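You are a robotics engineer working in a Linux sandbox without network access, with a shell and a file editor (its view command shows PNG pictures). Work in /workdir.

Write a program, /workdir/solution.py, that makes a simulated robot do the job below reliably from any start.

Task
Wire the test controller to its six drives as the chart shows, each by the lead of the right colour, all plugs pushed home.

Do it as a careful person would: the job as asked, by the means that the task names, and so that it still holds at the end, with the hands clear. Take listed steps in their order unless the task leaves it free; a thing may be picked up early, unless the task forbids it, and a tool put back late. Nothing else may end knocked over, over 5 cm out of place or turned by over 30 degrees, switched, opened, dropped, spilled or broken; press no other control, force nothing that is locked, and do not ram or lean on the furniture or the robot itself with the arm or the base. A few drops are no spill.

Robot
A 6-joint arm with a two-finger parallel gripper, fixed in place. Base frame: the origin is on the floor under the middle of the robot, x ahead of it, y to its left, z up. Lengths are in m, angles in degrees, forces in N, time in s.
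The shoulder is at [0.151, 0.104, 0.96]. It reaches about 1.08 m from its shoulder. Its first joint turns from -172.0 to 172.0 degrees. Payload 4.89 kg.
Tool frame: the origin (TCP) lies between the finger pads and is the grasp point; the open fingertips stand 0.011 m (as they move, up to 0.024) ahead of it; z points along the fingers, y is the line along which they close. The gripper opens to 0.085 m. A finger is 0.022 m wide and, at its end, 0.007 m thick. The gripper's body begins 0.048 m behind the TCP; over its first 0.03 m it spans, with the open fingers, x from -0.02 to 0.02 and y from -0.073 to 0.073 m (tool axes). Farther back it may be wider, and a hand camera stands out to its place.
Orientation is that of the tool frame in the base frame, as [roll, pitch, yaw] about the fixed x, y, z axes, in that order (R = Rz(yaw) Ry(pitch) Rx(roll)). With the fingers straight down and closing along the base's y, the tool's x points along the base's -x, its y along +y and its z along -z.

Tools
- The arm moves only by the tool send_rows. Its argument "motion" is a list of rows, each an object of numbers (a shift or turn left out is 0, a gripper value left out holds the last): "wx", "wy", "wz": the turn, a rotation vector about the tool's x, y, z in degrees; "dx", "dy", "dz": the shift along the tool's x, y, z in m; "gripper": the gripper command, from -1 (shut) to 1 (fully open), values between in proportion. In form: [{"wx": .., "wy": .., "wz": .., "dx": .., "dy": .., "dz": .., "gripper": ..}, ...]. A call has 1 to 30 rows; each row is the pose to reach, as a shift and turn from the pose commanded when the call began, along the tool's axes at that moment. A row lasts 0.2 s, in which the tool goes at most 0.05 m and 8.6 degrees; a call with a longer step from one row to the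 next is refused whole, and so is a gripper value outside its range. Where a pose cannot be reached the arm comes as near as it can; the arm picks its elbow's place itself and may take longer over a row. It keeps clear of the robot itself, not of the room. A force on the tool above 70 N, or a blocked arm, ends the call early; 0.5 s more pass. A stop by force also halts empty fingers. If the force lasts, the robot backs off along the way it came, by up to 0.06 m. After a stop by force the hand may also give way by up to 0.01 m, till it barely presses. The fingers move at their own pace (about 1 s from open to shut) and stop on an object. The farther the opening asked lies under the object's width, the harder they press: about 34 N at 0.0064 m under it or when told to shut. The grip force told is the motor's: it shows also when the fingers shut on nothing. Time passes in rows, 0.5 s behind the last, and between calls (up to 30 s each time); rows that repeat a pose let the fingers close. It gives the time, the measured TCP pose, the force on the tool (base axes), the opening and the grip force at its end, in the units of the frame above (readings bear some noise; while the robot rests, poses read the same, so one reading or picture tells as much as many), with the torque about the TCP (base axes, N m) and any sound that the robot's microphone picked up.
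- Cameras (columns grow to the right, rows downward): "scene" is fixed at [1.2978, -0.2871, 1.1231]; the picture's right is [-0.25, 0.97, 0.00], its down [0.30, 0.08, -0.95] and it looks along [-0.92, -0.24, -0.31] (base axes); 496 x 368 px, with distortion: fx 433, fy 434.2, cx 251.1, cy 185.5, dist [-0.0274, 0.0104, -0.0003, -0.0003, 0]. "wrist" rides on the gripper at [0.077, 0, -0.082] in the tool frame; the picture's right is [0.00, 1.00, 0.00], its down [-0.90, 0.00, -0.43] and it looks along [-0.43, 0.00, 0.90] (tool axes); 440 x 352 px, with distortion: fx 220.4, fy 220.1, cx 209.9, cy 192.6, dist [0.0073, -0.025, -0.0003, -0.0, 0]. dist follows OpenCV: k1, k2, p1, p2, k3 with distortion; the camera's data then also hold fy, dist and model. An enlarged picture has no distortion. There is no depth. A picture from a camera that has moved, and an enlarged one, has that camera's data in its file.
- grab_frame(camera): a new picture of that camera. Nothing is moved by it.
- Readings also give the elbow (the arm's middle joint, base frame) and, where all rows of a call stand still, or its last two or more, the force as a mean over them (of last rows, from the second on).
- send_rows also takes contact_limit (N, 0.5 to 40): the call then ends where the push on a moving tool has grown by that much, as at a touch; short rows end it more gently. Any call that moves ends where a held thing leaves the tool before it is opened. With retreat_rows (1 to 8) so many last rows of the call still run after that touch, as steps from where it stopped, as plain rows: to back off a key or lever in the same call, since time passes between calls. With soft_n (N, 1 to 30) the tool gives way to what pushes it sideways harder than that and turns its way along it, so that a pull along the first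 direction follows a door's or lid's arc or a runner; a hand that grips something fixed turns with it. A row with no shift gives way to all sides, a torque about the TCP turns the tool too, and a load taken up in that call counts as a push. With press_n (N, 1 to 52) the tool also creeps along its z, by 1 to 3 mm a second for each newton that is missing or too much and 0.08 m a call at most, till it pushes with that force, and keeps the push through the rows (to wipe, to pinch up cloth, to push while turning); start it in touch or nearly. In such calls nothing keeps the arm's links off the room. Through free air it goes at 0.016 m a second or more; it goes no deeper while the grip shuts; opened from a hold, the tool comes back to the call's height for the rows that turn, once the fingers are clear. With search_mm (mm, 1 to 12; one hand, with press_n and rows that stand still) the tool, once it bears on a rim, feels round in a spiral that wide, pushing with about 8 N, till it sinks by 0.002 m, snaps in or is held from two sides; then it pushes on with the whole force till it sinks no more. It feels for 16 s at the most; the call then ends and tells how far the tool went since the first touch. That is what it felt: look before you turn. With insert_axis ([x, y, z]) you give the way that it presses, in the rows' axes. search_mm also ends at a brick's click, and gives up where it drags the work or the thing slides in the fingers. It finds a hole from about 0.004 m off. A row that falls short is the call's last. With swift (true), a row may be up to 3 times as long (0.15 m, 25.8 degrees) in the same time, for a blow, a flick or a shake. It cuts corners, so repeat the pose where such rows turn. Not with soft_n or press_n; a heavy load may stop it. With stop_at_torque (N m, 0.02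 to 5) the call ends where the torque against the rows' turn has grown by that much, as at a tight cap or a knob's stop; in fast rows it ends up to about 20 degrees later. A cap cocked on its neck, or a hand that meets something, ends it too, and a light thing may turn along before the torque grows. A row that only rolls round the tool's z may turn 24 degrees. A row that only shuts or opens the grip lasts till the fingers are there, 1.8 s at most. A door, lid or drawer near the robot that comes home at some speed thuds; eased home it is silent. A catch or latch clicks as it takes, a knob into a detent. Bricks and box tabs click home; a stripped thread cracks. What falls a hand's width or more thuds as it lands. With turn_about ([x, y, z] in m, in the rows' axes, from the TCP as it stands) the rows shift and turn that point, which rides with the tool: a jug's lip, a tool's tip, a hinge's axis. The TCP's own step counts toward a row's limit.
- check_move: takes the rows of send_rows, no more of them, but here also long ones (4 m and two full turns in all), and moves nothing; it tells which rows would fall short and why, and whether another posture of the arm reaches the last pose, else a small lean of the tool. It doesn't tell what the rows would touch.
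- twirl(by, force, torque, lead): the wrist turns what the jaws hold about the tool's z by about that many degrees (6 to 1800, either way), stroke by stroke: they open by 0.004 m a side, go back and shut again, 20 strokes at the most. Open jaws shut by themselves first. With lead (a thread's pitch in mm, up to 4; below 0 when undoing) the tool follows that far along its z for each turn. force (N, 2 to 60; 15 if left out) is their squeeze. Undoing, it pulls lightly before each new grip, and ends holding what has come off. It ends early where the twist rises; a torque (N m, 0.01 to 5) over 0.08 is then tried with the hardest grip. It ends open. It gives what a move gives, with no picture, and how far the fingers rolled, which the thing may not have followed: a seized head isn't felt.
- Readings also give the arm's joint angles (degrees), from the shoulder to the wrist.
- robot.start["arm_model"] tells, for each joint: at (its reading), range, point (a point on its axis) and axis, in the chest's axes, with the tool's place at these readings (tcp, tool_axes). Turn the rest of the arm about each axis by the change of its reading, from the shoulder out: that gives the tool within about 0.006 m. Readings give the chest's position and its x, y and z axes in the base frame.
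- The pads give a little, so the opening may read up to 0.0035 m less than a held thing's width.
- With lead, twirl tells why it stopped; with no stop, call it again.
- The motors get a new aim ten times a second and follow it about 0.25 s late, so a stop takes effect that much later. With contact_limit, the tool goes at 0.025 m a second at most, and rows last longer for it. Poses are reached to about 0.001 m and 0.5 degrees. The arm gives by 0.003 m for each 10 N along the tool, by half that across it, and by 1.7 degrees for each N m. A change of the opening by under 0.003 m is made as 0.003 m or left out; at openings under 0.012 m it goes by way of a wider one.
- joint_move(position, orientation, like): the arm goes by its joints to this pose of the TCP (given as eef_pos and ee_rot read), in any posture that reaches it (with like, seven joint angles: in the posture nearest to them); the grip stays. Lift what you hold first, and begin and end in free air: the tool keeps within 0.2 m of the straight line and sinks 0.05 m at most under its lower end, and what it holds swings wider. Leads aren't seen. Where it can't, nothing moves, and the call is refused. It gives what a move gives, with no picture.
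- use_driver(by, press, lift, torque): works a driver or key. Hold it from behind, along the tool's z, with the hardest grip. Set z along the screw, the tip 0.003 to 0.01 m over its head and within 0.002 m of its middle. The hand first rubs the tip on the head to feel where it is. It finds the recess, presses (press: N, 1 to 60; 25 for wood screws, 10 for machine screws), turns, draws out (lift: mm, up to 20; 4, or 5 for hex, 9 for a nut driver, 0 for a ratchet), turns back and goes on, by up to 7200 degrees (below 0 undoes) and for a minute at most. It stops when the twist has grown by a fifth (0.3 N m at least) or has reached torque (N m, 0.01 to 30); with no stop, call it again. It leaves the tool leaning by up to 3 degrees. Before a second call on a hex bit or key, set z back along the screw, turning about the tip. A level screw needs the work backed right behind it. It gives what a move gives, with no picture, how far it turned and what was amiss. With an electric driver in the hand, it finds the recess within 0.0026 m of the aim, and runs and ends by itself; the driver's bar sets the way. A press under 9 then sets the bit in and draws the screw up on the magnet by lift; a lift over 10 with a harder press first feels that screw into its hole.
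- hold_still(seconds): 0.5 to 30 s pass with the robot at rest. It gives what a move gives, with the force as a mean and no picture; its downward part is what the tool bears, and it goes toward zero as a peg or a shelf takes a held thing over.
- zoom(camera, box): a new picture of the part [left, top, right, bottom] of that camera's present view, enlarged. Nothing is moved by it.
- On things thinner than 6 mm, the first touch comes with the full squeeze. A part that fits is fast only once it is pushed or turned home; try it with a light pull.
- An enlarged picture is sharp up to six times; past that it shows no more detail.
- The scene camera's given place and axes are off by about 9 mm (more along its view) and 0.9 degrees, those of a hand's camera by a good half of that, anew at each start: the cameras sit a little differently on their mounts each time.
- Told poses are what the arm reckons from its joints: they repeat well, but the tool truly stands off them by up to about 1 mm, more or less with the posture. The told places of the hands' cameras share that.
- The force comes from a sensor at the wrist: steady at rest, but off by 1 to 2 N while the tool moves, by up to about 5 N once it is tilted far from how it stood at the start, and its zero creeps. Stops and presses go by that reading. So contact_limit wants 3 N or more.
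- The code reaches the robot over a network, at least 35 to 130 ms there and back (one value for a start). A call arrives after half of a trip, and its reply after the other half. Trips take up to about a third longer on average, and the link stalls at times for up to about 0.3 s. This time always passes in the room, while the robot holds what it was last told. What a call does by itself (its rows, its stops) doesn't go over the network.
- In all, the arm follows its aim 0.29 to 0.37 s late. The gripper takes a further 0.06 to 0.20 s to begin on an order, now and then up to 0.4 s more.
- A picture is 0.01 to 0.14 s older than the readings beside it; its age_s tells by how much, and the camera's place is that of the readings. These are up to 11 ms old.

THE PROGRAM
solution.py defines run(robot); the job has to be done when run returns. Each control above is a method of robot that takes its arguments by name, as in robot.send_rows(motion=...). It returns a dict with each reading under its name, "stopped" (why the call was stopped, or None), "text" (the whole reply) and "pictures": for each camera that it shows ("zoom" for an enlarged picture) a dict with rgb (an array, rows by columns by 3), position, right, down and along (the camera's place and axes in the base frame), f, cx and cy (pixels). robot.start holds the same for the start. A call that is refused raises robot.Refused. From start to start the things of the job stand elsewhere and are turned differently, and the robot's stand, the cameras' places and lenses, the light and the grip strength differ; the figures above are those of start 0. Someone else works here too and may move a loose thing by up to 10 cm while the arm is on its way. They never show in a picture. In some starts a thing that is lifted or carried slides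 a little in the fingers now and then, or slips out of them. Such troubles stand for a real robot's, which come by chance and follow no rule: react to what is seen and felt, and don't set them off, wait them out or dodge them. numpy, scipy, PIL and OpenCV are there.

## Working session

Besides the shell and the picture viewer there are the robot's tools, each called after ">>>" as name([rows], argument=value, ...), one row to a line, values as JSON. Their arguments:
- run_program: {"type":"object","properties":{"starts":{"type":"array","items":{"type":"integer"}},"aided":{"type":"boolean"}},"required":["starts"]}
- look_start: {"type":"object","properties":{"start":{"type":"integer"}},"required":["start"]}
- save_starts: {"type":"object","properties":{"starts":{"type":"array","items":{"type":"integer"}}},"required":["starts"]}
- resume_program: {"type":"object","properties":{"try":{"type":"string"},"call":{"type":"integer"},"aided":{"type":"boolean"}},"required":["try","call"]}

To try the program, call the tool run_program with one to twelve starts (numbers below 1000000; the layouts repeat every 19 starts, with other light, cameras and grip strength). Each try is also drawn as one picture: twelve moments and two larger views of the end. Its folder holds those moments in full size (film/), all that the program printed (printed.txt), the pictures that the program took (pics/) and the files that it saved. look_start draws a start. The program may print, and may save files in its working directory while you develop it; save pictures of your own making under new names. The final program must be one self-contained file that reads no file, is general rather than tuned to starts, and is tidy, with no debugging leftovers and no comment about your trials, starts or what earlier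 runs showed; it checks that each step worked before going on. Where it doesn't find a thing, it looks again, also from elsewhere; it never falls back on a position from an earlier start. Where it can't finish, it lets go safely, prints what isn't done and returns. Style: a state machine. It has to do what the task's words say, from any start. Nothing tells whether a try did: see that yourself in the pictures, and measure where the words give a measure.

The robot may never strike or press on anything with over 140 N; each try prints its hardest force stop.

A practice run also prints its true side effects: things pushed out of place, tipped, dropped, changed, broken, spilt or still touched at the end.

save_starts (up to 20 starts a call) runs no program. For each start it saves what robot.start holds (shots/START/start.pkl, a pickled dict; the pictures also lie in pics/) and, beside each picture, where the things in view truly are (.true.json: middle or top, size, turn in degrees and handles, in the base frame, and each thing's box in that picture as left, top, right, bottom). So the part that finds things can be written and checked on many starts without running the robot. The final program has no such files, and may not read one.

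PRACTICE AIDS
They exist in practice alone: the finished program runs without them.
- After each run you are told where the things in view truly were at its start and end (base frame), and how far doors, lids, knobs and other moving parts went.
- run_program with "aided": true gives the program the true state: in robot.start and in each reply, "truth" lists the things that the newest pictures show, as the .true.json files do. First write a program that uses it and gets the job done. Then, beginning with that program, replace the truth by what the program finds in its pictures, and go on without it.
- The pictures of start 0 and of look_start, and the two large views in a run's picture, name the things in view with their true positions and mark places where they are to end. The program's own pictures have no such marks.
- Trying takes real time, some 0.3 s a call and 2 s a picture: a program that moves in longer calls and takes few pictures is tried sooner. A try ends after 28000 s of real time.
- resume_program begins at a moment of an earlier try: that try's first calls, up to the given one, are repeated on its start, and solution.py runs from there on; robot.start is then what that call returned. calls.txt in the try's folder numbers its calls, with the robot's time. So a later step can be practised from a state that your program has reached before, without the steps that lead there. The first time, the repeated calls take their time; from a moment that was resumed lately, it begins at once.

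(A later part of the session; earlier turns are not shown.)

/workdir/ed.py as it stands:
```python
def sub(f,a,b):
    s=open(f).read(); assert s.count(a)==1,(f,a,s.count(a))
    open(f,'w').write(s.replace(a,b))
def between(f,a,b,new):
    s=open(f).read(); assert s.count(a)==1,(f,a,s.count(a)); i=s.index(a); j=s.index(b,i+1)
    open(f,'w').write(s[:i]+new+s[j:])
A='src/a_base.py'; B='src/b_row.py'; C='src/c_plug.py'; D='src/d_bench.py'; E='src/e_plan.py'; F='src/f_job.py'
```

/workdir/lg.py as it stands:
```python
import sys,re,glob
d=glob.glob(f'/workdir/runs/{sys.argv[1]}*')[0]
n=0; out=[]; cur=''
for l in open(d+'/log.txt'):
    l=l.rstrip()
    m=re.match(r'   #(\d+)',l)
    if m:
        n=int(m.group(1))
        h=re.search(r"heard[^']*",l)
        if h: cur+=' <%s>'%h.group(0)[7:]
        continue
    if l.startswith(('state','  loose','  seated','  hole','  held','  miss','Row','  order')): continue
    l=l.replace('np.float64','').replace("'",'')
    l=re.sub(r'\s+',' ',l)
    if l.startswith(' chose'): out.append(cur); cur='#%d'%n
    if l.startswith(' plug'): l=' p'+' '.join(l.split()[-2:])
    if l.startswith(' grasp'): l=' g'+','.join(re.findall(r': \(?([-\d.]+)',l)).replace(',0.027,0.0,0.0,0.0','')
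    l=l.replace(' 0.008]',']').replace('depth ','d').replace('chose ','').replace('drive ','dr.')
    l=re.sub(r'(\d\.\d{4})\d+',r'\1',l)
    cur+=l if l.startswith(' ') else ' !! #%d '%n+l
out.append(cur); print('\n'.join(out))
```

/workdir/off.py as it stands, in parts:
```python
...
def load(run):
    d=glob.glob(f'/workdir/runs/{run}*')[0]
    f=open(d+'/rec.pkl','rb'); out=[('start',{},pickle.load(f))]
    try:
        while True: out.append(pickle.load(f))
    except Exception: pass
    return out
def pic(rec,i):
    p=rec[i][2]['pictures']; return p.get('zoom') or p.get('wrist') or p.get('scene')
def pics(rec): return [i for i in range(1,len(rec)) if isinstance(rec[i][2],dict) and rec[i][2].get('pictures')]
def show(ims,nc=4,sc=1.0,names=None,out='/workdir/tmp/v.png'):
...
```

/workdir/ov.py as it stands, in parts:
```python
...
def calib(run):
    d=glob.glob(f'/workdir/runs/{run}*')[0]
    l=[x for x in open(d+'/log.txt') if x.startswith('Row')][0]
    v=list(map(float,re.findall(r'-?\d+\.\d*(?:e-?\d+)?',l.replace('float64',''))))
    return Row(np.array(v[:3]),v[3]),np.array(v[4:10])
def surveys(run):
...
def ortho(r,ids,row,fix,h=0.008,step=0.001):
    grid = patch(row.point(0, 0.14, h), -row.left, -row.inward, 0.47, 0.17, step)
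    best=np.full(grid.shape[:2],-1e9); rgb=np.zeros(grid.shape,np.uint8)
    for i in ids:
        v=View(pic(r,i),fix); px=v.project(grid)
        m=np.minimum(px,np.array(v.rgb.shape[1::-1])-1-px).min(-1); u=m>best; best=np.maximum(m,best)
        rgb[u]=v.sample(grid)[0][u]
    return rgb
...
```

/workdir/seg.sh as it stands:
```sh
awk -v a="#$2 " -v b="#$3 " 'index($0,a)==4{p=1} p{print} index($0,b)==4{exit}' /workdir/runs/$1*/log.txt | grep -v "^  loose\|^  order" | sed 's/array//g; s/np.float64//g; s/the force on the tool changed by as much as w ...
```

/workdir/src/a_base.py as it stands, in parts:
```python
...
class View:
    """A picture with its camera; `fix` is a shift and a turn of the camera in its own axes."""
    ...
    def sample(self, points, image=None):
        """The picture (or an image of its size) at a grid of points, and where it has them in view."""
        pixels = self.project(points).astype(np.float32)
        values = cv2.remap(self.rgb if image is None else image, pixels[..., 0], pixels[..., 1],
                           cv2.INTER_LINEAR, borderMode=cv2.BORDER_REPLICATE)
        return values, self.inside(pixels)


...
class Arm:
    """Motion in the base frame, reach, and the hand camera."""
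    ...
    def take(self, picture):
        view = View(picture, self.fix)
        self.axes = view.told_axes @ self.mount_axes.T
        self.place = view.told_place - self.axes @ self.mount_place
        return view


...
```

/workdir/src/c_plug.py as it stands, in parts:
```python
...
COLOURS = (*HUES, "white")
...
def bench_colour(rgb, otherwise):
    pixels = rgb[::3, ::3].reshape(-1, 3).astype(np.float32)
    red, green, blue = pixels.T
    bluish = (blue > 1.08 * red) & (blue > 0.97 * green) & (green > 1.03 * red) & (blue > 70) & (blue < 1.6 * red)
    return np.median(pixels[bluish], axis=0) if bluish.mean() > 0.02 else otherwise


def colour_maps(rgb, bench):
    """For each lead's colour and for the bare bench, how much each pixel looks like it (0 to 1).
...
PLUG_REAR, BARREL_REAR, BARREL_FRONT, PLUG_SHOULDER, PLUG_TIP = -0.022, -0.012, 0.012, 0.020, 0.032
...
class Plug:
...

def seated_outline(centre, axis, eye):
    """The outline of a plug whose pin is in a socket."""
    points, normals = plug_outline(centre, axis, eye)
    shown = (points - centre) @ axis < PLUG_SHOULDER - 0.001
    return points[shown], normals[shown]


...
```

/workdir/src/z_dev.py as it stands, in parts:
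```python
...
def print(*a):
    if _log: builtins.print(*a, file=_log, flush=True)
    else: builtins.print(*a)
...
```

>>> run_program(starts=[703,705,706,710,711,712,714,716,717,718,720,721])

```text
start 703: the program ran to its end; ended at 680 s after 370 calls; force stops 0; side effects: none; picture: runs/022_start703/film.png
truly, at the start (base frame, m): red lead middle [0.61, -0.352, 0.743]; red plug middle [0.647, -0.459, 0.748], turned -174.0 degrees; red plug middle [0.595, -0.465, 0.748], turned -174.0 degrees; green lead middle [0.356, -0.459, 0.743]; green plug middle [0.329, -0.569, 0.748], turned 153.0 degrees; green plug middle [0.283, -0.546, 0.748], turned 153.0 degrees; yellow lead middle [0.577, -0.46, 0.743]; yellow plug middle [0.623, -0.566, 0.748], turned 166.0 degrees; yellow plug middle [0.572, -0.553, 0.748], turned 166.0 degrees; orange lead middle [0.225, -0.405, 0.743]; orange plug middle [0.204, -0.516, 0.748], turned 156.0 degrees; orange plug middle [0.157, -0.495, 0.748], turned 156.0 degrees; purple lead middle [0.75, -0.373, 0.743]; purple plug middle [0.8, -0.474, 0.748], turned -167.0 degrees; purple plug middle [0.75, -0.486, 0.748], turned -167.0 degrees; white lead middle [0.452, -0.411, 0.743]
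truly, at the end (base frame, m): red lead middle [0.721, -0.521, 0.757]; red plug middle [0.85, -0.605, 0.775], turned 180.0 degrees; red plug middle [0.593, -0.605, 0.776], turned 180.0 degrees; green lead middle [0.635, -0.522, 0.76]; green plug middle [0.503, -0.605, 0.776], turned 180.0 degrees; yellow lead middle [0.54, -0.531, 0.76]; yellow plug middle [0.68, -0.605, 0.776], turned -180.0 degrees; yellow plug middle [0.413, -0.605, 0.776], turned 180.0 degrees; orange lead middle [0.414, -0.526, 0.757]; orange plug middle [0.547, -0.605, 0.776], turned -180.0 degrees; orange plug middle [0.28, -0.605, 0.776], turned 180.0 degrees; purple lead middle [0.327, -0.524, 0.758]; purple plug middle [0.457, -0.605, 0.776], turned -180.0 degrees; purple plug middle [0.195, -0.605, 0.776], turned 179.0 degrees; white lead middle [0.239, -0.521, 0.759]; white plug middle [0.368, -0.605, 0.777], turned 180.0 degrees
real 1035 s; filled 12 home 12 picks 16 troubles 1 t 680.1

start 705: the program ran to its end; ended at 656 s after 336 calls; force stops 0; side effects: none; picture: runs/022_start705/film.png
truly, at the start (base frame, m): red lead middle [0.69, -0.461, 0.743]; red plug middle [0.695, -0.577, 0.748], turned 165.0 degrees; red plug middle [0.644, -0.563, 0.748], turned 165.0 degrees; green lead middle [0.319, -0.434, 0.743]; green plug middle [0.333, -0.547, 0.748], turned 174.0 degrees; green plug middle [0.282, -0.541, 0.748], turned 174.0 degrees; yellow lead middle [0.597, -0.452, 0.747]; yellow plug middle [0.62, -0.561, 0.748], turned 18.0 degrees; yellow plug middle [0.552, -0.545, 0.748], turned -32.0 degrees; orange lead middle [0.143, -0.409, 0.743]; purple lead middle [0.768, -0.357, 0.74]; purple plug middle [0.774, -0.47, 0.748], turned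 170.0 degrees; purple plug middle [0.723, -0.461, 0.748], turned 170.0 degrees; white lead middle [0.469, -0.475, 0.743]; white plug middle [0.468, -0.589, 0.748], turned 169.0 degrees; white plug middle [0.419, -0.577, 0.748], turned 163.0 degrees
truly, at the end (base frame, m): red lead middle [0.722, -0.572, 0.758]; red plug middle [0.85, -0.655, 0.776], turned -180.0 degrees; green lead middle [0.633, -0.573, 0.76]; green plug middle [0.765, -0.655, 0.776], turned -180.0 degrees; yellow lead middle [0.547, -0.576, 0.759]; yellow plug middle [0.413, -0.655, 0.776], turned 0.0 degrees; yellow plug middle [0.68, -0.655, 0.775], turned 0.0 degrees; orange lead middle [0.414, -0.576, 0.758]; orange plug middle [0.28, -0.655, 0.776], turned 180.0 degrees; purple lead middle [0.326, -0.573, 0.762]; purple plug middle [0.457, -0.655, 0.776], turned -180.0 degrees; purple plug middle [0.195, -0.655, 0.776], turned 180.0 degrees; white lead middle [0.237, -0.572, 0.757]; white plug middle [0.367, -0.655, 0.776], turned -179.0 degrees; white plug middle [0.11, -0.655, 0.776], turned 180.0 degrees
real 1032 s; filled 12 home 12 picks 14 troubles 0 t 656.0

start 706: the program ran to its end; ended at 715 s after 384 calls; force stops 0; side effects: none; picture: runs/022_start706/film.png
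truly, at the start (base frame, m): red lead middle [0.625, -0.354, 0.744]; red plug middle [0.615, -0.467, 0.748], turned 165.0 degrees; red plug middle [0.576, -0.455, 0.748], turned 168.0 degrees; green lead middle [0.193, -0.455, 0.743]; green plug middle [0.266, -0.538, 0.748], turned -153.0 degrees; green plug middle [0.223, -0.567, 0.748], turned -155.0 degrees; yellow lead middle [0.445, -0.43, 0.743]; yellow plug middle [0.51, -0.526, 0.748], turned -156.0 degrees; yellow plug middle [0.461, -0.54, 0.748], turned -159.0 degrees; orange lead middle [0.108, -0.462, 0.748]; orange plug middle [0.146, -0.567, 0.748], turned 25.0 degrees; orange plug middle [0.101, -0.565, 0.748], turned -11.0 degrees; purple lead middle [0.7, -0.352, 0.744]; purple plug middle [0.76, -0.448, 0.748], turned -160.0 degrees; purple plug middle [0.71, -0.466, 0.748], turned -163.0 degrees; white lead middle [0.358, -0.401, 0.743]
truly, at the end (base frame, m): red lead middle [0.67, -0.52, 0.761]; red plug middle [0.8, -0.605, 0.776], turned 0.0 degrees; green lead middle [0.583, -0.522, 0.762]; green plug middle [0.715, -0.605, 0.776], turned -180.0 degrees; green plug middle [0.453, -0.605, 0.776], turned 180.0 degrees; yellow lead middle [0.497, -0.526, 0.757]; yellow plug middle [0.363, -0.605, 0.776], turned 180.0 degrees; orange lead middle [0.363, -0.525, 0.763]; orange plug middle [0.23, -0.605, 0.776], turned 0.0 degrees; orange plug middle [0.497, -0.605, 0.777], turned 1.0 degrees; purple lead middle [0.276, -0.523, 0.76]; purple plug middle [0.407, -0.605, 0.776], turned -179.0 degrees; purple plug middle [0.145, -0.605, 0.776], turned 180.0 degrees; white lead middle [0.188, -0.522, 0.757]; white plug middle [0.317, -0.605, 0.776], turned -180.0 degrees; white plug middle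 [0.06, -0.605, 0.776], turned 180.0 degrees
real 1177 s; filled 12 home 12 picks 16 troubles 0 t 715.0

start 710: the program ran to its end; ended at 554 s after 307 calls; force stops 0; side effects: none; picture: runs/022_start710/film.png
truly, at the start (base frame, m): red lead middle [0.229, 0.652, 0.742]; red plug middle [0.343, 0.647, 0.748], turned -105.0 degrees; red plug middle [0.33, 0.599, 0.748], turned -103.0 degrees; green lead middle [0.292, 0.336, 0.743]; green plug middle [0.399, 0.374, 0.748], turned -83.0 degrees; green plug middle [0.405, 0.323, 0.748], turned -83.0 degrees; yellow lead middle [0.34, 0.557, 0.743]; yellow plug middle [0.45, 0.586, 0.748], turned -89.0 degrees; yellow plug middle [0.451, 0.534, 0.748], turned -89.0 degrees; orange lead middle [0.267, 0.193, 0.743]; orange plug middle [0.364, 0.253, 0.748], turned -71.0 degrees; orange plug middle [0.38, 0.204, 0.748], turned -71.0 degrees; purple lead middle [0.343, 0.879, 0.743]; purple plug middle [0.455, 0.899, 0.748], turned -93.0 degrees; purple plug middle [0.452, 0.847, 0.748], turned -93.0 degrees; white lead middle [0.314, 0.476, 0.743]
truly, at the end (base frame, m): red lead middle [0.42, 0.77, 0.76]; red plug middle [0.505, 0.9, 0.776], turned -90.0 degrees; green lead middle [0.423, 0.682, 0.758]; yellow lead middle [0.426, 0.596, 0.758]; yellow plug middle [0.505, 0.73, 0.776], turned -90.0 degrees; yellow plug middle [0.505, 0.463, 0.776], turned -90.0 degrees; orange lead middle [0.426, 0.464, 0.759]; orange plug middle [0.505, 0.33, 0.776], turned -90.0 degrees; purple lead middle [0.423, 0.375, 0.761]; purple plug middle [0.505, 0.245, 0.776], turned -90.0 degrees; white lead middle [0.421, 0.287, 0.759]; white plug middle [0.505, 0.417, 0.776], turned -90.0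 degrees; white plug middle [0.505, 0.16, 0.776], turned -90.0 degrees
real 877 s; filled 12 home 12 picks 13 troubles 0 t 554.2

start 711: the program ran to its end; ended at 687 s after 348 calls; force stops 0; side effects: none; picture: runs/022_start711/film.png
truly, at the start (base frame, m): red lead middle [0.738, -0.402, 0.743]; red plug middle [0.717, -0.514, 0.748], turned 156.0 degrees; red plug middle [0.669, -0.493, 0.748], turned 156.0 degrees; green lead middle [0.343, -0.326, 0.743]; green plug middle [0.405, -0.423, 0.748], turned -158.0 degrees; green plug middle [0.357, -0.436, 0.748], turned -160.0 degrees; yellow lead middle [0.601, -0.355, 0.743]; yellow plug middle [0.619, -0.467, 0.748], turned 176.0 degrees; yellow plug middle [0.567, -0.463, 0.748], turned 176.0 degrees; orange lead middle [0.263, -0.364, 0.743]; orange plug middle [0.259, -0.478, 0.748], turned 167.0 degrees; orange plug middle [0.21, -0.463, 0.748], turned 163.0 degrees; purple lead middle [0.854, -0.396, 0.743]; purple plug middle [0.915, -0.491, 0.748], turned -161.0 degrees; purple plug middle [0.866, -0.509, 0.748], turned -161.0 degrees; white lead middle [0.471, -0.382, 0.743]
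truly, at the end (base frame, m): red lead middle [0.771, -0.47, 0.76]; red plug middle [0.9, -0.554, 0.776], turned 180.0 degrees; red plug middle [0.643, -0.555, 0.776], turned 180.0 degrees; green lead middle [0.683, -0.473, 0.758]; green plug middle [0.553, -0.555, 0.776], turned 180.0 degrees; yellow lead middle [0.596, -0.476, 0.758]; yellow plug middle [0.463, -0.555, 0.776], turned 180.0 degrees; orange lead middle [0.464, -0.476, 0.758]; orange plug middle [0.597, -0.555, 0.776], turned -179.0 degrees; orange plug middle [0.33, -0.555, 0.776], turned 180.0 degrees; purple lead middle [0.376, -0.473, 0.761]; purple plug middle [0.507, -0.555, 0.776], turned -180.0 degrees; purple plug middle [0.245, -0.555, 0.777], turned 180.0 degrees; white lead middle [0.289, -0.471, 0.758]; white plug middle [0.417, -0.555, 0.776], turned -180.0 degrees; white plug middle [0.16, -0.555, 0.776], turned 180.0 degrees
real 1069 s; filled 12 home 12 picks 15 troubles 0 t 687.0

start 712: the program ran to its end; ended at 605 s after 311 calls; force stops 0; side effects: none; picture: runs/022_start712/film.png
truly, at the start (base frame, m): red lead middle [0.64, -0.343, 0.745]; red plug middle [0.655, -0.456, 0.748], turned 175.0 degrees; red plug middle [0.602, -0.45, 0.748], turned 174.0 degrees; green lead middle [0.247, -0.351, 0.743]; green plug middle [0.261, -0.462, 0.748], turned 176.0 degrees; green plug middle [0.21, -0.459, 0.748], turned 170.0 degrees; yellow lead middle [0.573, -0.391, 0.743]; yellow plug middle [0.536, -0.494, 0.748], turned 144.0 degrees; yellow plug middle [0.489, -0.472, 0.748], turned 146.0 degrees; orange lead middle [0.161, -0.41, 0.743]; orange plug middle [0.126, -0.517, 0.748], turned 148.0 degrees; orange plug middle [0.081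, -0.49, 0.748], turned 148.0 degrees; purple lead middle [0.744, -0.295, 0.743]; purple plug middle [0.747, -0.409, 0.748], turned 169.0 degrees; purple plug middle [0.697, -0.398, 0.748], turned 169.0 degrees; white lead middle [0.39, -0.413, 0.743]
truly, at the end (base frame, m): red lead middle [0.672, -0.471, 0.758]; red plug middle [0.8, -0.555, 0.776], turned -180.0 degrees; red plug middle [0.542, -0.555, 0.776], turned -180.0 degrees; green lead middle [0.582, -0.473, 0.76]; green plug middle [0.715, -0.555, 0.776], turned -180.0 degrees; green plug middle [0.453, -0.555, 0.776], turned 180.0 degrees; yellow lead middle [0.496, -0.476, 0.757]; yellow plug middle [0.63, -0.555, 0.776], turned -180.0 degrees; yellow plug middle [0.363, -0.555, 0.776], turned 180.0 degrees; orange lead middle [0.364, -0.475, 0.76]; orange plug middle [0.497, -0.555, 0.776], turned -180.0 degrees; orange plug middle [0.23, -0.555, 0.776], turned 180.0 degrees; purple lead middle [0.277, -0.473, 0.761]; purple plug middle [0.407, -0.555, 0.776], turned -180.0 degrees; purple plug middle [0.145, -0.555, 0.776], turned -180.0 degrees; white lead middle [0.187, -0.472, 0.757]
real 933 s; filled 12 home 12 picks 13 troubles 0 t 604.9

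start 714: the program ran to its end; ended at 733 s after 426 calls; force stops 0; side effects: none; picture: runs/022_start714/film.png
truly, at the start (base frame, m): red lead middle [0.496, -0.462, 0.743]; red plug middle [0.544, -0.566, 0.748], turned -164.0 degrees; red plug middle [0.503, -0.572, 0.748], turned -163.0 degrees; green lead middle [0.14, -0.398, 0.745]; green plug middle [0.137, -0.519, 0.748], turned 167.0 degrees; green plug middle [0.092, -0.491, 0.748], turned 172.0 degrees; yellow lead middle [0.415, -0.417, 0.743]; yellow plug middle [0.43, -0.529, 0.748], turned 174.0 degrees; yellow plug middle [0.379, -0.524, 0.748], turned 174.0 degrees; orange lead middle [0.071, -0.394, 0.744]; orange plug middle [0.041, -0.493, 0.748], turned 146.0 degrees; orange plug middle [-0.009, -0.485, 0.748], turned 149.0 degrees; purple lead middle [0.605, -0.44, 0.743]; purple plug middle [0.684, -0.518, 0.748], turned -146.0 degrees; purple plug middle [0.643, -0.548, 0.748], turned -151.0 degrees; white lead middle [0.248, -0.393, 0.743]
truly, at the end (base frame, m): red lead middle [0.571, -0.52, 0.758]; red plug middle [0.7, -0.605, 0.776], turned -180.0 degrees; red plug middle [0.443, -0.605, 0.776], turned 180.0 degrees; green lead middle [0.484, -0.523, 0.76]; green plug middle [0.615, -0.605, 0.776], turned 180.0 degrees; green plug middle [0.352, -0.605, 0.776], turned 180.0 degrees; yellow lead middle [0.395, -0.527, 0.758]; yellow plug middle [0.53, -0.605, 0.776], turned 180.0 degrees; yellow plug middle [0.263, -0.605, 0.776], turned 180.0 degrees; orange lead middle [0.264, -0.524, 0.761]; orange plug middle [0.398, -0.605, 0.776], turned 180.0 degrees; orange plug middle [0.13, -0.605, 0.775], turned 180.0 degrees; purple lead middle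 [0.176, -0.524, 0.757]; purple plug middle [0.307, -0.605, 0.776], turned -180.0 degrees; purple plug middle [0.045, -0.605, 0.776], turned 180.0 degrees; white lead middle [0.088, -0.522, 0.757]
real 1165 s; filled 12 home 12 picks 18 troubles 4 t 732.7

start 716: the program ran to its end; ended at 594 s after 314 calls; force stops 0; side effects: none; picture: runs/022_start716/film.png
truly, at the start (base frame, m): red lead middle [0.683, -0.401, 0.746]; red plug middle [0.707, -0.51, 0.748], turned 179.0 degrees; red plug middle [0.655, -0.512, 0.748], turned -180.0 degrees; green lead middle [0.399, -0.333, 0.743]; green plug middle [0.431, -0.447, 0.748], turned -176.0 degrees; green plug middle [0.358, -0.439, 0.748], turned 173.0 degrees; yellow lead middle [0.498, -0.429, 0.743]; yellow plug middle [0.556, -0.527, 0.748], turned -163.0 degrees; yellow plug middle [0.506, -0.542, 0.748], turned -163.0 degrees; orange lead middle [0.115, -0.414, 0.743]; orange plug middle [0.166, -0.516, 0.748], turned -167.0 degrees; orange plug middle [0.115, -0.528, 0.748], turned -167.0 degrees; purple lead middle [0.731, -0.318, 0.742]; purple plug middle [0.773, -0.424, 0.748], turned -171.0 degrees; purple plug middle [0.733, -0.427, 0.749], turned -161.0 degrees; white lead middle [0.374, -0.443, 0.743]
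truly, at the end (base frame, m): red lead middle [0.722, -0.521, 0.758]; red plug middle [0.85, -0.604, 0.776], turned -180.0 degrees; red plug middle [0.593, -0.605, 0.776], turned 180.0 degrees; green lead middle [0.634, -0.522, 0.76]; green plug middle [0.765, -0.605, 0.776], turned -180.0 degrees; green plug middle [0.503, -0.605, 0.776], turned 180.0 degrees; yellow lead middle [0.546, -0.526, 0.757]; yellow plug middle [0.413, -0.605, 0.776], turned 180.0 degrees; orange lead middle [0.413, -0.525, 0.76]; orange plug middle [0.547, -0.605, 0.776], turned -179.0 degrees; orange plug middle [0.28, -0.605, 0.776], turned 180.0 degrees; purple lead middle [0.326, -0.523, 0.763]; purple plug middle [0.195, -0.605, 0.776], turned 0.0 degrees; purple plug middle [0.457, -0.605, 0.776], turned 0.0 degrees; white lead middle [0.237, -0.522, 0.757]; white plug middle [0.367, -0.605, 0.776], turned -180.0 degrees
real 920 s; filled 12 home 12 picks 13 troubles 0 t 594.3

start 717: the program ran to its end; ended at 570 s after 307 calls; force stops 0; side effects: none; picture: runs/022_start717/film.png
truly, at the start (base frame, m): red lead middle [0.689, -0.392, 0.743]; red plug middle [0.715, -0.503, 0.748], turned 180.0 degrees; red plug middle [0.663, -0.502, 0.748], turned 180.0 degrees; green lead middle [0.215, -0.449, 0.746]; green plug middle [0.289, -0.533, 0.748], turned -150.0 degrees; green plug middle [0.244, -0.559, 0.748], turned -150.0 degrees; yellow lead middle [0.577, -0.409, 0.743]; yellow plug middle [0.547, -0.519, 0.748], turned 151.0 degrees; yellow plug middle [0.502, -0.494, 0.748], turned 151.0 degrees; orange lead middle [0.264, -0.342, 0.743]; orange plug middle [0.289, -0.452, 0.748], turned 179.0 degrees; orange plug middle [0.237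, -0.451, 0.748], turned 179.0 degrees; purple lead middle [0.791, -0.363, 0.743]; purple plug middle [0.808, -0.475, 0.748], turned 175.0 degrees; purple plug middle [0.756, -0.471, 0.748], turned 175.0 degrees; white lead middle [0.387, -0.445, 0.743]
truly, at the end (base frame, m): red lead middle [0.721, -0.521, 0.756]; red plug middle [0.85, -0.605, 0.775], turned -179.0 degrees; red plug middle [0.593, -0.605, 0.776], turned 180.0 degrees; green lead middle [0.633, -0.522, 0.759]; green plug middle [0.765, -0.605, 0.776], turned -180.0 degrees; green plug middle [0.503, -0.605, 0.776], turned 180.0 degrees; yellow lead middle [0.546, -0.526, 0.758]; yellow plug middle [0.68, -0.605, 0.776], turned -180.0 degrees; yellow plug middle [0.413, -0.605, 0.776], turned 180.0 degrees; orange lead middle [0.415, -0.525, 0.761]; orange plug middle [0.547, -0.605, 0.776], turned -180.0 degrees; orange plug middle [0.28, -0.605, 0.776], turned 180.0 degrees; purple lead middle [0.328, -0.523, 0.761]; purple plug middle [0.457, -0.605, 0.775], turned -180.0 degrees; purple plug middle [0.195, -0.605, 0.776], turned -180.0 degrees; white lead middle [0.237, -0.522, 0.757]
real 882 s; filled 12 home 12 picks 12 troubles 0 t 570.2

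start 718: the program ran to its end; ended at 642 s after 345 calls; force stops 0; side effects: none; picture: runs/022_start718/film.png
truly, at the start (base frame, m): red lead middle [0.56, -0.317, 0.743]; red plug middle [0.59, -0.427, 0.748], turned -178.0 degrees; red plug middle [0.538, -0.428, 0.748], turned -178.0 degrees; green lead middle [0.288, -0.391, 0.743]; green plug middle [0.325, -0.499, 0.748], turned -174.0 degrees; green plug middle [0.274, -0.504, 0.748], turned -174.0 degrees; yellow lead middle [0.571, -0.43, 0.748]; yellow plug middle [0.631, -0.526, 0.748], turned 168.0 degrees; yellow plug middle [0.58, -0.516, 0.748], turned 168.0 degrees; orange lead middle [0.149, -0.398, 0.743]; orange plug middle [0.202, -0.498, 0.748], turned -165.0 degrees; orange plug middle [0.152, -0.511, 0.748], turned -165.0 degrees; purple lead middle [0.774, -0.351, 0.743]; purple plug middle [0.809, -0.458, 0.748], turned -175.0 degrees; purple plug middle [0.757, -0.463, 0.748], turned -175.0 degrees; white lead middle [0.4, -0.4, 0.743]
truly, at the end (base frame, m): red lead middle [0.723, -0.471, 0.758]; red plug middle [0.85, -0.555, 0.776], turned -180.0 degrees; red plug middle [0.593, -0.555, 0.776], turned 180.0 degrees; green lead middle [0.635, -0.473, 0.759]; green plug middle [0.765, -0.555, 0.776], turned 180.0 degrees; green plug middle [0.503, -0.555, 0.776], turned 180.0 degrees; yellow lead middle [0.543, -0.49, 0.759]; yellow plug middle [0.413, -0.555, 0.776], turned 180.0 degrees; yellow plug middle [0.68, -0.555, 0.777], turned 5.0 degrees; orange lead middle [0.413, -0.474, 0.762]; orange plug middle [0.547, -0.555, 0.776], turned -180.0 degrees; orange plug middle [0.28, -0.555, 0.776], turned 180.0 degrees; purple lead middle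 [0.326, -0.473, 0.759]; purple plug middle [0.457, -0.555, 0.776], turned -180.0 degrees; purple plug middle [0.195, -0.555, 0.776], turned 180.0 degrees; white lead middle [0.238, -0.472, 0.758]
real 1078 s; filled 12 home 12 picks 15 troubles 0 t 641.5

start 720: the program ran to its end; ended at 774 s after 481 calls; force stops 1, the hardest at 87 N; side effects: none; picture: runs/022_start720/film.png
truly, at the start (base frame, m): red lead middle [0.516, -0.34, 0.743]; red plug middle [0.576, -0.437, 0.748], turned -161.0 degrees; red plug middle [0.527, -0.453, 0.748], turned -161.0 degrees; green lead middle [0.174, -0.38, 0.746]; green plug middle [0.238, -0.476, 0.748], turned -158.0 degrees; green plug middle [0.194, -0.489, 0.748], turned -157.0 degrees; yellow lead middle [0.369, -0.362, 0.743]; yellow plug middle [0.435, -0.457, 0.748], turned -156.0 degrees; yellow plug middle [0.39, -0.471, 0.748], turned -157.0 degrees; orange lead middle [0.091, -0.354, 0.746]; orange plug middle [0.063, -0.461, 0.748], turned 152.0 degrees; orange plug middle [0.014, -0.44, 0.748], turned 153.0 degrees; purple lead middle [0.604, -0.369, 0.743]; purple plug middle [0.675, -0.458, 0.748], turned -155.0 degrees; purple plug middle [0.627, -0.48, 0.748], turned -155.0 degrees; white lead middle [0.327, -0.404, 0.749]
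truly, at the end (base frame, m): red lead middle [0.622, -0.471, 0.758]; red plug middle [0.75, -0.555, 0.776], turned -180.0 degrees; red plug middle [0.493, -0.555, 0.776], turned 180.0 degrees; green lead middle [0.534, -0.472, 0.761]; green plug middle [0.665, -0.555, 0.776], turned -180.0 degrees; green plug middle [0.403, -0.555, 0.776], turned 180.0 degrees; yellow lead middle [0.447, -0.476, 0.757]; yellow plug middle [0.58, -0.555, 0.776], turned -180.0 degrees; yellow plug middle [0.313, -0.555, 0.776], turned 180.0 degrees; orange lead middle [0.314, -0.475, 0.765]; orange plug middle [0.18, -0.555, 0.776], turned -2.0 degrees; orange plug middle [0.447, -0.555, 0.776], turned 0.0 degrees; purple lead middle [0.226, -0.473, 0.76]; purple plug middle [0.357, -0.555, 0.776], turned -179.0 degrees; purple plug middle [0.095, -0.555, 0.776], turned 179.0 degrees; white lead middle [0.194, -0.505, 0.753]
real 1237 s; filled 10 home 10 picks 31 troubles 17 t 773.9

start 721: the program ran to its end; ended at 650 s after 353 calls; force stops 0; side effects: none; picture: runs/022_start721/film.png
truly, at the start (base frame, m): red lead middle [0.653, -0.48, 0.743]; red plug middle [0.625, -0.59, 0.748], turned 152.0 degrees; red plug middle [0.579, -0.566, 0.748], turned 152.0 degrees; green lead middle [0.16, -0.458, 0.744]; green plug middle [0.25, -0.53, 0.748], turned -137.0 degrees; green plug middle [0.203, -0.561, 0.748], turned -144.0 degrees; yellow lead middle [0.484, -0.445, 0.743]; yellow plug middle [0.517, -0.553, 0.748], turned -177.0 degrees; yellow plug middle [0.465, -0.557, 0.748], turned -177.0 degrees; orange lead middle [0.168, -0.486, 0.745]; orange plug middle [0.142, -0.596, 0.748], turned 153.0 degrees; orange plug middle [0.098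, -0.574, 0.748], turned 151.0 degrees; purple lead middle [0.79, -0.504, 0.743]; purple plug middle [0.759, -0.613, 0.748], turned 151.0 degrees; purple plug middle [0.714, -0.588, 0.748], turned 151.0 degrees; white lead middle [0.295, -0.486, 0.743]
truly, at the end (base frame, m): red lead middle [0.67, -0.571, 0.757]; red plug middle [0.8, -0.655, 0.776], turned -180.0 degrees; red plug middle [0.543, -0.655, 0.776], turned 180.0 degrees; green lead middle [0.583, -0.573, 0.763]; green plug middle [0.453, -0.655, 0.776], turned 0.0 degrees; green plug middle [0.715, -0.655, 0.776], turned 0.0 degrees; yellow lead middle [0.497, -0.575, 0.76]; yellow plug middle [0.362, -0.655, 0.776], turned -180.0 degrees; orange lead middle [0.363, -0.575, 0.76]; orange plug middle [0.497, -0.655, 0.776], turned -180.0 degrees; orange plug middle [0.23, -0.655, 0.776], turned 180.0 degrees; purple lead middle [0.276, -0.574, 0.758]; purple plug middle [0.407, -0.655, 0.776], turned -180.0 degrees; purple plug middle [0.145, -0.655, 0.776], turned -180.0 degrees; white lead middle [0.188, -0.572, 0.757]; white plug middle [0.317, -0.655, 0.776], turned -180.0 degrees
real 1043 s; filled 12 home 12 picks 15 troubles 0 t 650.2
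```

```bash
cd /workdir; python3 lg.py 022_start720 | cut -c1-420; grep -n "70 N\|force on the tool exce\|stopped in row [0-9]*: the force on the tool r" runs/022_start720/log.txt | cut -c1-250; python3 ov.py 022_start720 "[0,1,2,3,4,5,6,7,8,9,10,11]"
```

```text
 drives [0.37, 0.2849, 0.1998] drives [-0.1995, -0.2845, -0.3693] chart [red, orange, green, purple, yellow, white] [0 3 1 4 2 5]
#19 green [-0.188 0.085] -> aside p0.77 0.98 g0.0 p0.86 0.95 aside [-0.2 0.2] curl 1.0
#34 white [-0.035 0.071] -> dr.F [-0.11 0.21] p0.88 0.99 g0.826,0.022,0.016,0.0,0.0 p0.89 0.93 touch 0.0 d0.0082 <snap> d0.0125
#59 white [-0.145 0.203] -> F p0.88 0.95 g0.0 p0.92 0.93 touch 0.0005 d0.0025 <snap> searched, d0.0128 d0.0128 curl -1.0
#81 yellow [0.053 0.115] -> dr.E [-0.09 0.19] p0.83 0.99 g0.0 p0.88 0.97 d0.0079 <snap> d0.0127
#103 yellow [-0.07 0.164] -> E p0.82 0.99 g0.0 p0.9 0.94 touch 0.0004 d0.007 <snap> d0.0114
#124 green [-0.194 0.177] -> aside p0.84 0.99 g0.343,0.022,-0.004,0.0,0.0 p0.87 0.95 touch 0.0001 aside [-0.16 0.2] curl 1.0
#143 purple [0.248 0.092] -> dr.D [0. 0.19] p0.88 0.93 g0.0 p0.89 0.95 d0.0086 <snap> d0.0129
#165 purple [-0.066 0.124] -> D p0.78 0.96 g0.0 p0.86 0.83 d0.0095 <snap> d0.0134 curl -1.0
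#185 red [0.213 0.142] -> dr.A [0.1 0.19] p0.76 0.97 g0.0 p0.85 0.98 d0.008 <snap> d0.0125
#207 red [0.151 0.172] -> A p0.88 0.99 g0.0 p0.92 0.93 d0.0076 <snap> d0.0116 curl -1.0
#227 green [-0.108 0.155] -> dr.C [0.01 0.2] p0.8 0.96 g0.717,0.022,-0.012,-0.008,0.0 p0.82 0.94 touch 0.0 d0.0077 <snap> d0.0122
#252 green [0.056 0.163] -> C p0.83 0.99 g0.0 p0.84 0.93 d0.008 <snap> d0.0122 curl 0.25
#272 orange [-0.302 0.123] -> dr.B [0.07 0.21] p0.81 0.98 g2.141,0.022,-0.016,-0.008,0.0 p0.83 0.88 touch -0.0037 <pop, pop> !! #283 lay_out: a move fell short (stopped in row 11: the force on the tool passed its limit at 87 N (the readings are from after the stop); the commanded pose is now the measured one) aside [-0.1 0.12] curl -1.0
#300 orange [-0.218 0.169] -> B [-0.2 0.22] p0.89 0.99 g0.0 p0.92 0.91 d0.0077 <snap> d0.012
#322 orange [-0.134 0.174] -> dr.B p0.86 0.99 g0.0 p0.91 0.95 d0.0068 d0.0076 <snap> d0.0104 curl 0.04
#343 white [-0.138 0.014] -> dr.F [-0.1 0.21] p0.63 0.86 !! #345 inspect: there is no way to take the plug curl 0.04
#349 white [-0.137 0.015] -> dr.F [-0.1 0.21] p0.74 0.86 !! #351 inspect: there is no way to take the plug
#355 white [-0.138 0.014] -> drag !! #355 drag_cord: the white lead cant be taken anywhere
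#359 white [-0.138 0.014] -> drag !! #359 drag_cord: the white lead cant be taken anywhere curl 0.08
#363 white [-0.138 0.014] -> dr.F [-0.1 0.21] p0.74 0.86 !! #365 inspect: there is no way to take the plug
#369 white [-0.138 0.014] -> drag !! #369 drag_cord: the white lead cant be taken anywhere
#373 white [-0.138 0.014] -> drag !! #373 drag_cord: the white lead cant be taken anywhere curl 0.08
#377 white [-0.138 0.014] -> dr.F [-0.1 0.21] p0.68 0.86 !! #379 inspect: there is no way to take the plug
#383 white [-0.138 0.014] -> drag !! #383 drag_cord: the white lead cant be taken anywhere
#387 white [-0.138 0.014] -> drag !! #387 drag_cord: the white lead cant be taken anywhere curl 0.04
#391 white [-0.138 0.014] -> dr.F [-0.1 0.21] p0.71 0.86 !! #393 inspect: there is no way to take the plug
#397 white [-0.138 0.014] -> drag !! #397 drag_cord: the white lead cant be taken anywhere
#401 white [-0.138 0.014] -> drag !! #401 drag_cord: the white lead cant be taken anywhere curl 0.04
#405 white [-0.137 0.014] -> dr.F [-0.1 0.21] p0.76 0.86 !! #407 inspect: there is no way to take the plug
#411 white [-0.138 0.014] -> drag !! #411 drag_cord: the white lead cant be taken anywhere
#415 white [-0.138 0.014] -> drag !! #415 drag_cord: the white lead cant be taken anywhere
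#442 orange standing out at the dr.for port B [ 0.2 -0.1 0.4 1.1 -0.2 0. -0. -0.1 -0.1 0. ] p0.75 1.0 g0.13 p0.69 0.79 !! #481 Not done: the white lead isnt plugged into port F. !! #481 Not done: the white lead isnt plugged into the dr.for port F. !! #481 filled 10 home 10 picks 31 troubles 17 t 773.9
```

View /workdir/tmp/v.png

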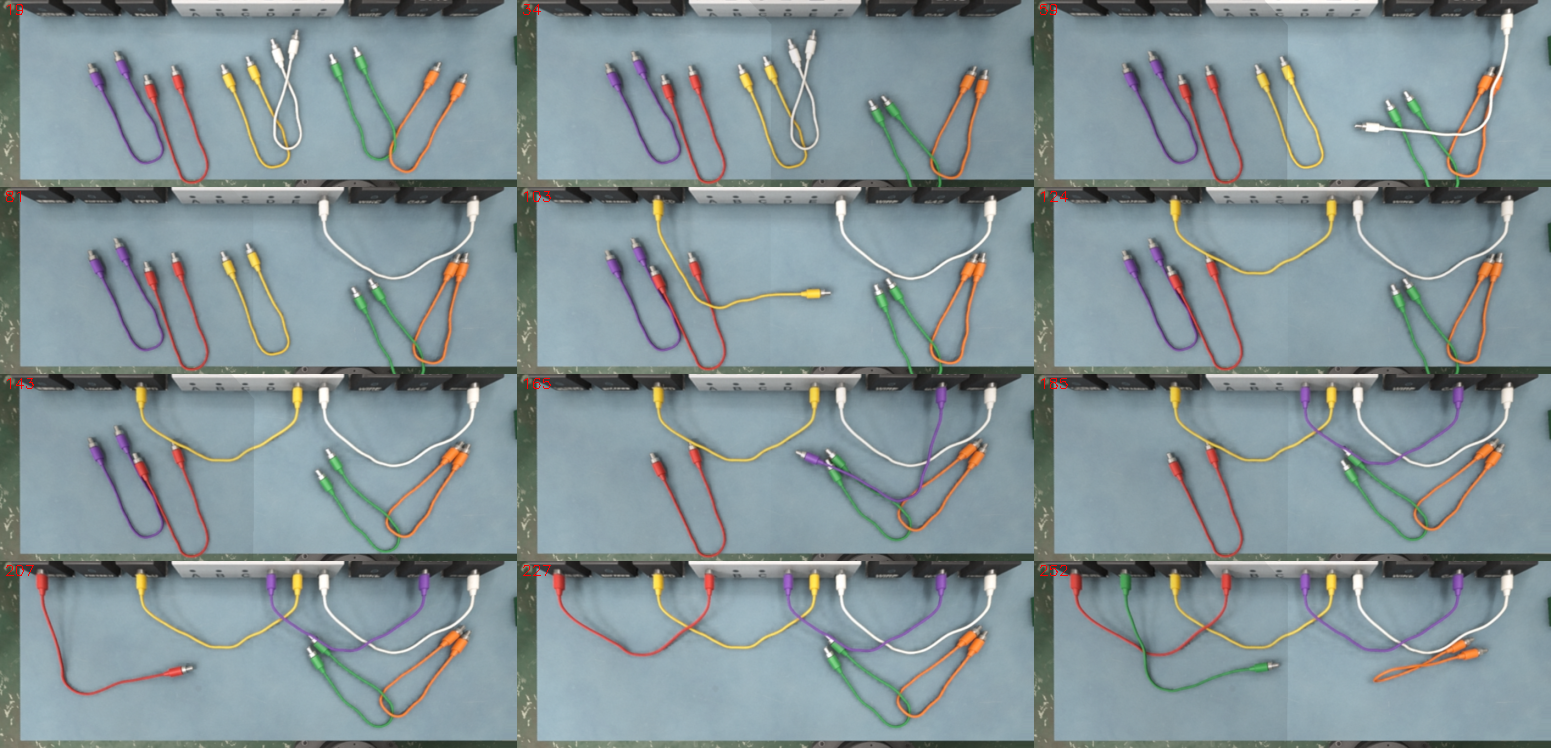

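```bash
cd /workdir; bash seg.sh 022_start720 271 290 260 | grep -v "zoom$"; python3 - <<'EOF'
from ov import *
run='022_start720'; r=load(run); row,fix=calib(run); S=surveys(run)
ims=[pic(r,i)['rgb'][::-1,::-1] for i in pics(r) if 273<=i<=283]
ims+=[ortho(r,s[:2],row,fix)[:,430:] for s in S[13:16]]
ims+=[pic(r,345)['rgb'][::-1,::-1],pic(r,351)['rgb'][::-1,::-1]]
show(ims,3,1.15)
EOF
```

```text
state choose
  curl 0.25
  chose orange [-0.302  0.123  0.008] -> dr.B [0.07  0.21  0.008]
state inspect
   #273 t=508.9 send n=12  p=[0.0818, -0.4415, 0.8614] r=[-179.5, 0.0, 30.0] F=[-0.2, -0.2, 0.4] gap=0.026  
  plug [-0.2992  0.1248  0.0086] [-0.9022 -0.4308 -0.0219] 0.81 0.98
  grasp {'cost': (2.141), 'opening': (0.022), 'entry': (-0.016), 'hold': (-0.008), 'back_out': (0.0)} [ 0.  0. -1.]
state take_plug
   #275 t=510.6 send n=3  p=[0.0953, -0.4379, 0.8137] r=[179.9, 0.0, 25.4] F=[-0.4, -0.5, 0.6] gap=0.022  
  plug [-0.2989  0.125   0.0093] [-0.9035 -0.4278 -0.0253] 0.83 0.88
   #277 t=512.0 send n=3  p=[0.0955, -0.4363, 0.7855] r=[179.8, 0.0, 25.4] F=[-0.5, -0.3, 0.2] gap=0.022  
   #278 t=513.8 send n=5 {'contact_limit': 5} p=[0.0966, -0.435, 0.772] r=[179.9, 0.0, 25.4] F=[0.0, -0.1, 0.3] gap=0.022 row 5: LIMIT 
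   #279 t=515.4 send n=5 {'contact_limit': 4} p=[0.0921, -0.438, 0.7684] r=[-179.5, 0.1, 25.4] F=[-1.0, -0.9, 1.9] gap=0.022 row 5: LIMIT 
  touch -0.0037
   #280 t=516.4 send n=1  p=[0.0929, -0.4374, 0.7691] r=[-180.0, -0.3, 25.5] F=[-0.4, 0.0, 1.4] gap=0.022  
   #281 t=517.9 send n=1  p=[0.0931, -0.4379, 0.7711] r=[179.9, -0.3, 26.0] F=[-0.02, -0.33, 3.15] gap=0.0152  
  held (([-0.016 ,  0.0007,  0.0225]), ([-0.9999,  0.    , -0.0148])) 0.83 was (([-0.0119,  0.0009,  0.0238]), ([-1.    , -0.    , -0.0053])) seen [-0.016   0.0007  0.0225] [-0.9999  0.0007 -0.0148]
state lay_out
   #283 t=521.0 send n=18  p=[0.0999, -0.437, 0.9651] r=[178.7, 0.0, 49.7] F=[-1.6, 1.3, 1.8] gap=0.0152 row 11: the force on the tool passed its limit at 87 N (the ['heard: pop, pop']
lay_out: a move fell short (row 11: the force on the tool passed its limit at 87 N (the readings are from after the stop); the commanded pose is now the measured one)
state recover
   #284 t=524.3 send n=13  p=[0.2907, -0.4324, 0.8398] r=[180.0, -1.2, 89.9] F=[-0.5, -0.5, 0.2] gap=0.0152  
state set_aside
  aside [-0.1    0.12   0.008]
   #285 t=525.7 send n=2 {'contact_limit': 7} p=[0.2804, -0.4317, 0.8398] r=[179.8, -0.8, 90.4] F=[-0.2, -0.1, 0.2] gap=0.0152  
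   #286 t=529.4 send n=15 {'contact_limit': 4} p=[0.2808, -0.4323, 0.7826] r=[179.8, -0.7, 90.4] F=[-0.3, 0.0, 0.9] gap=0.0152  
   #287 t=531.0 send n=6 {'contact_limit': 4} p=[0.2804, -0.432, 0.7783] r=[179.9, -0.7, 90.3] F=[-0.9, 0.0, 0.0] gap=0.0152 row 5: LIMIT 
state let_go
   #288 t=532.6 send n=1  p=[0.2805, -0.4321, 0.7781] r=[179.9, -0.8, 90.3] F=[-0.12, -0.03, 0.1] gap=0.026  
   #289 t=536.1 send n=7 {'contact_limit': 6} p=[0.281, -0.4333, 0.8481] r=[179.9, -0.7, 90.3] F=[-0.5, -0.1, -0.3] gap=0.026  
state survey
   #290 t=538.9 send n=10  p=[0.3801, -0.4439, 1.1683] r=[-180.0, -7.2, 89.8] F=[-0.6, -0.3, -0.3] gap=0.026  
```

View /workdir/tmp/v.png

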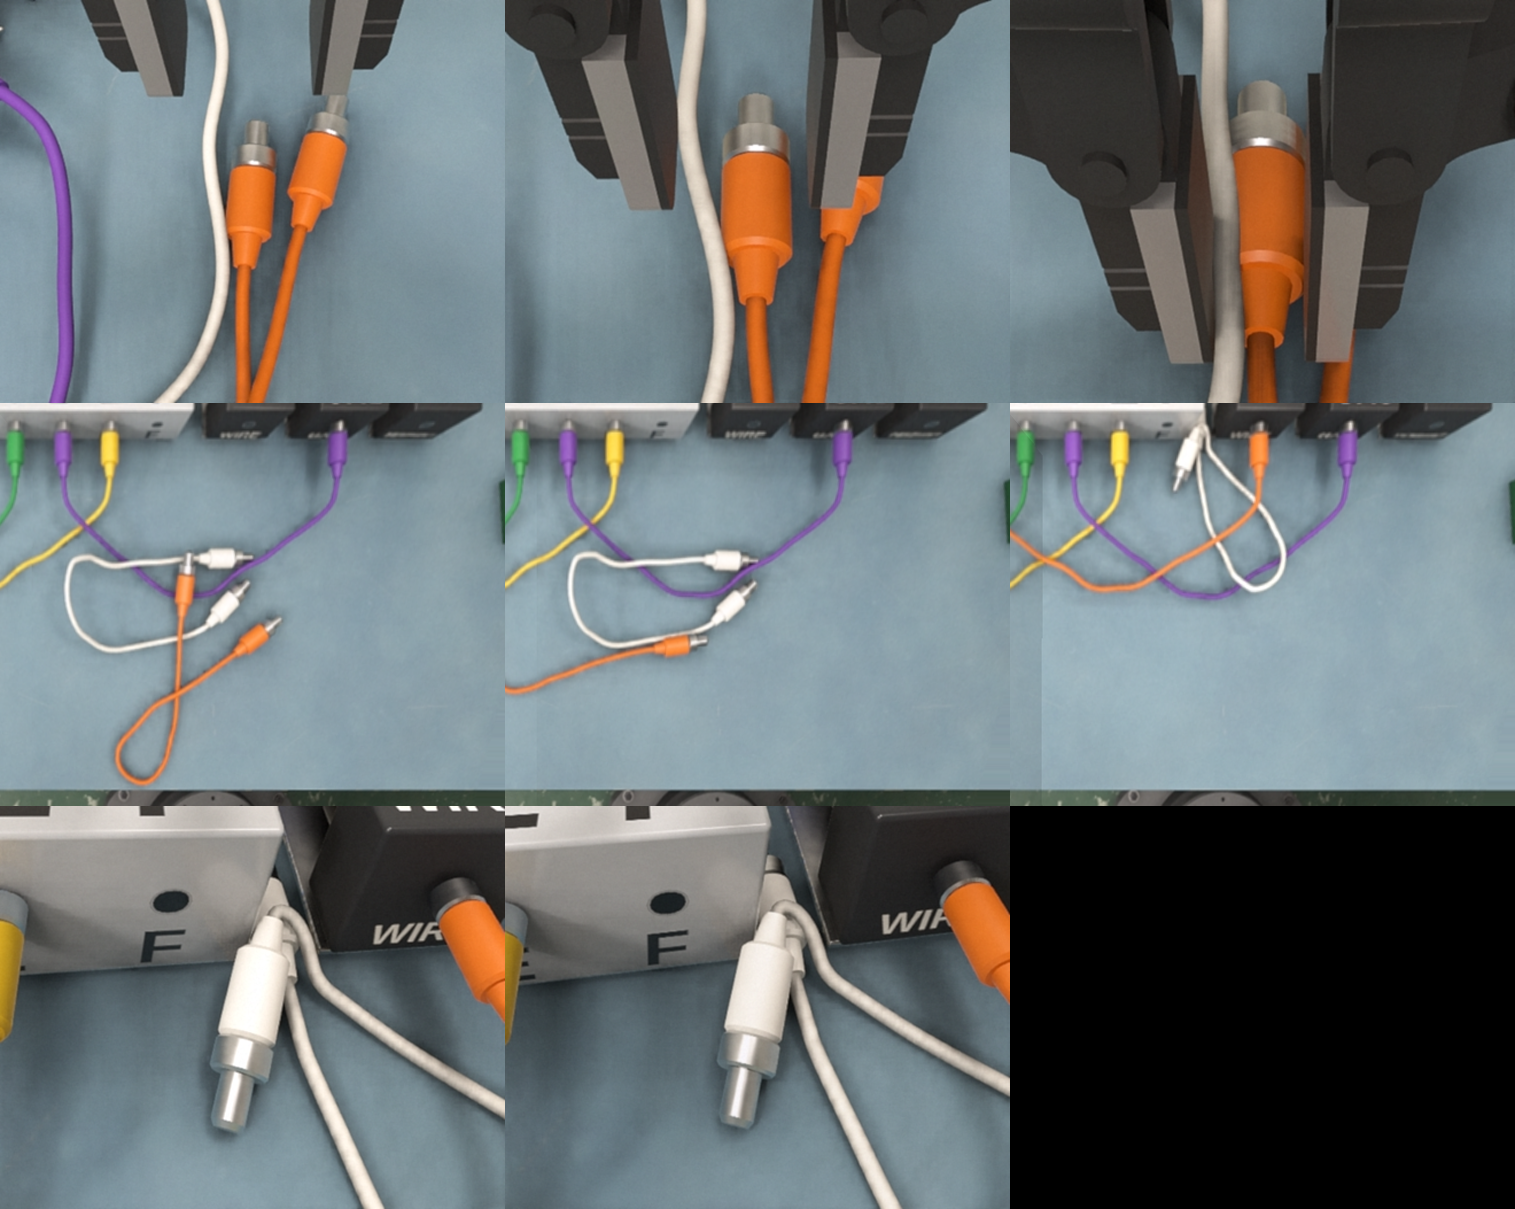

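```bash
cd /workdir; cat > fc.py <<'EOF'
from ov import *
from multiprocessing import Pool
def work(run):
    r=load(run); row,fix=calib(run); a=Arm(type('R',(),{'start':r[0][2]})); a.fix=fix; out=[]; S=surveys(run)
    bench=bench_colour(pic(r,S[0][0])['rgb'],None)
    for l in open(f'runs/{run}/log.txt'):
        m=re.match(r'   #(\d+) zoom',l)
        if m: n=int(m.group(1))
        if l.startswith('state'): state=l.split()[1]
        if l.startswith('  chose'): colour=l.split()[1]
        if state=='take_plug' and (l.startswith('  held') or l.startswith('  unclear')):
            if l.startswith('  held'): x=np.array(list(map(float,re.findall(r'-?\d+\.\d*(?:e-?\d+)?',l))))[:6]
            else: x=np.array([0,0,0.0165,-1,0,0])
            out.append((run,n,colour,pic(r,n),fix,x,bench,r[0][2] if not out else None))
    return out
runs=[d[5:] for pre in sys.argv[1:] for d in sorted(glob.glob(f'runs/{pre}*'))]
D=[]
with Pool(2) as p:
    for o in p.imap(work,runs):
        a=Arm(type('R',(),{'start':o[0][7]})); a.fix=o[0][4]
        for run,n,c,pc,fix,x,bench,_ in o:
            a.take(pc); D.append((run,n,c,pc,fix,x,bench,a.place.copy(),a.axes.copy()))
pickle.dump(D,open('tmp/fc.pkl','wb')); print(len(D))
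EOF
python3 fc.py 019 020 021 022
cat >> src/c_plug.py <<'EOF'
EOF
python3 - <<'EOF'
from ed import *
sub(C,'def seated_outline(','''def stray_share(view, bench, plug, place, hand):
    """How much of a held plug's back is covered between the pads by a lead of another colour."""
    middle = (place - plug.centre) @ plug.axis
    along = np.clip(middle + np.linspace(-0.009, 0.009, 19), PLUG_REAR, BARREL_FRONT - 0.004)
    across = np.linspace(-0.007, 0.007, 15)[:, None] * hand[:, 1]
    points = plug.along(along[:, None, None]) + across - 0.006 * hand[:, 2]
    maps = colour_maps(view.rgb, bench)
    return max(np.mean(view.sample(points, maps[colour])[0]) for colour in COLOURS if colour != plug.colour)


def seated_outline(''')
EOF
cat > fc2.py <<'EOF'
from ov import *
D=pickle.load(open('tmp/fc.pkl','rb')); R=[]
for run,n,c,pc,fix,x,bench,place,axes in D:
    v=View(pc,fix); plug=Plug(c,place+axes@x[:3],axes@x[3:])
    R.append((stray_share(v,bench,plug,place,axes),run,n,c,v.rgb[::-1,::-1]))
R.sort(key=lambda r:-r[0]); print([round(float(r[0]),3) for r in R[:45]]); print([round(float(r[0]),3) for r in R if r[1]=='022_start720'])
k=int(sys.argv[1]); R=R[k:k+24]
show([r[4][:,70:-70] for r in R],6,0.82,[f'{r[0]:.2f} {r[1][9:]} {r[2]} {r[3]}' for r in R])
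EOF
python3 fc2.py 0
```

```text
589
[0.138, 0.096, 0.075, 0.072, 0.05, 0.042, 0.035, 0.024, 0.023, 0.021, 0.021, 0.019, 0.016, 0.012, 0.01, 0.009, 0.009, 0.007, 0.007, 0.006, 0.006, 0.006, 0.006, 0.005, 0.005, 0.005, 0.004, 0.004, 0.004, 0.004, 0.004, 0.004, 0.003, 0.003, 0.003, 0.003, 0.003, 0.003, 0.003, 0.003, 0.003, 0.003, 0.003, 0.003, 0.003]
[0.05, 0.001, 0.0, 0.0, 0.0, 0.0, 0.0, 0.0, 0.0, 0.0, 0.0, 0.0, 0.0, 0.0, 0.0, 0.0]
```

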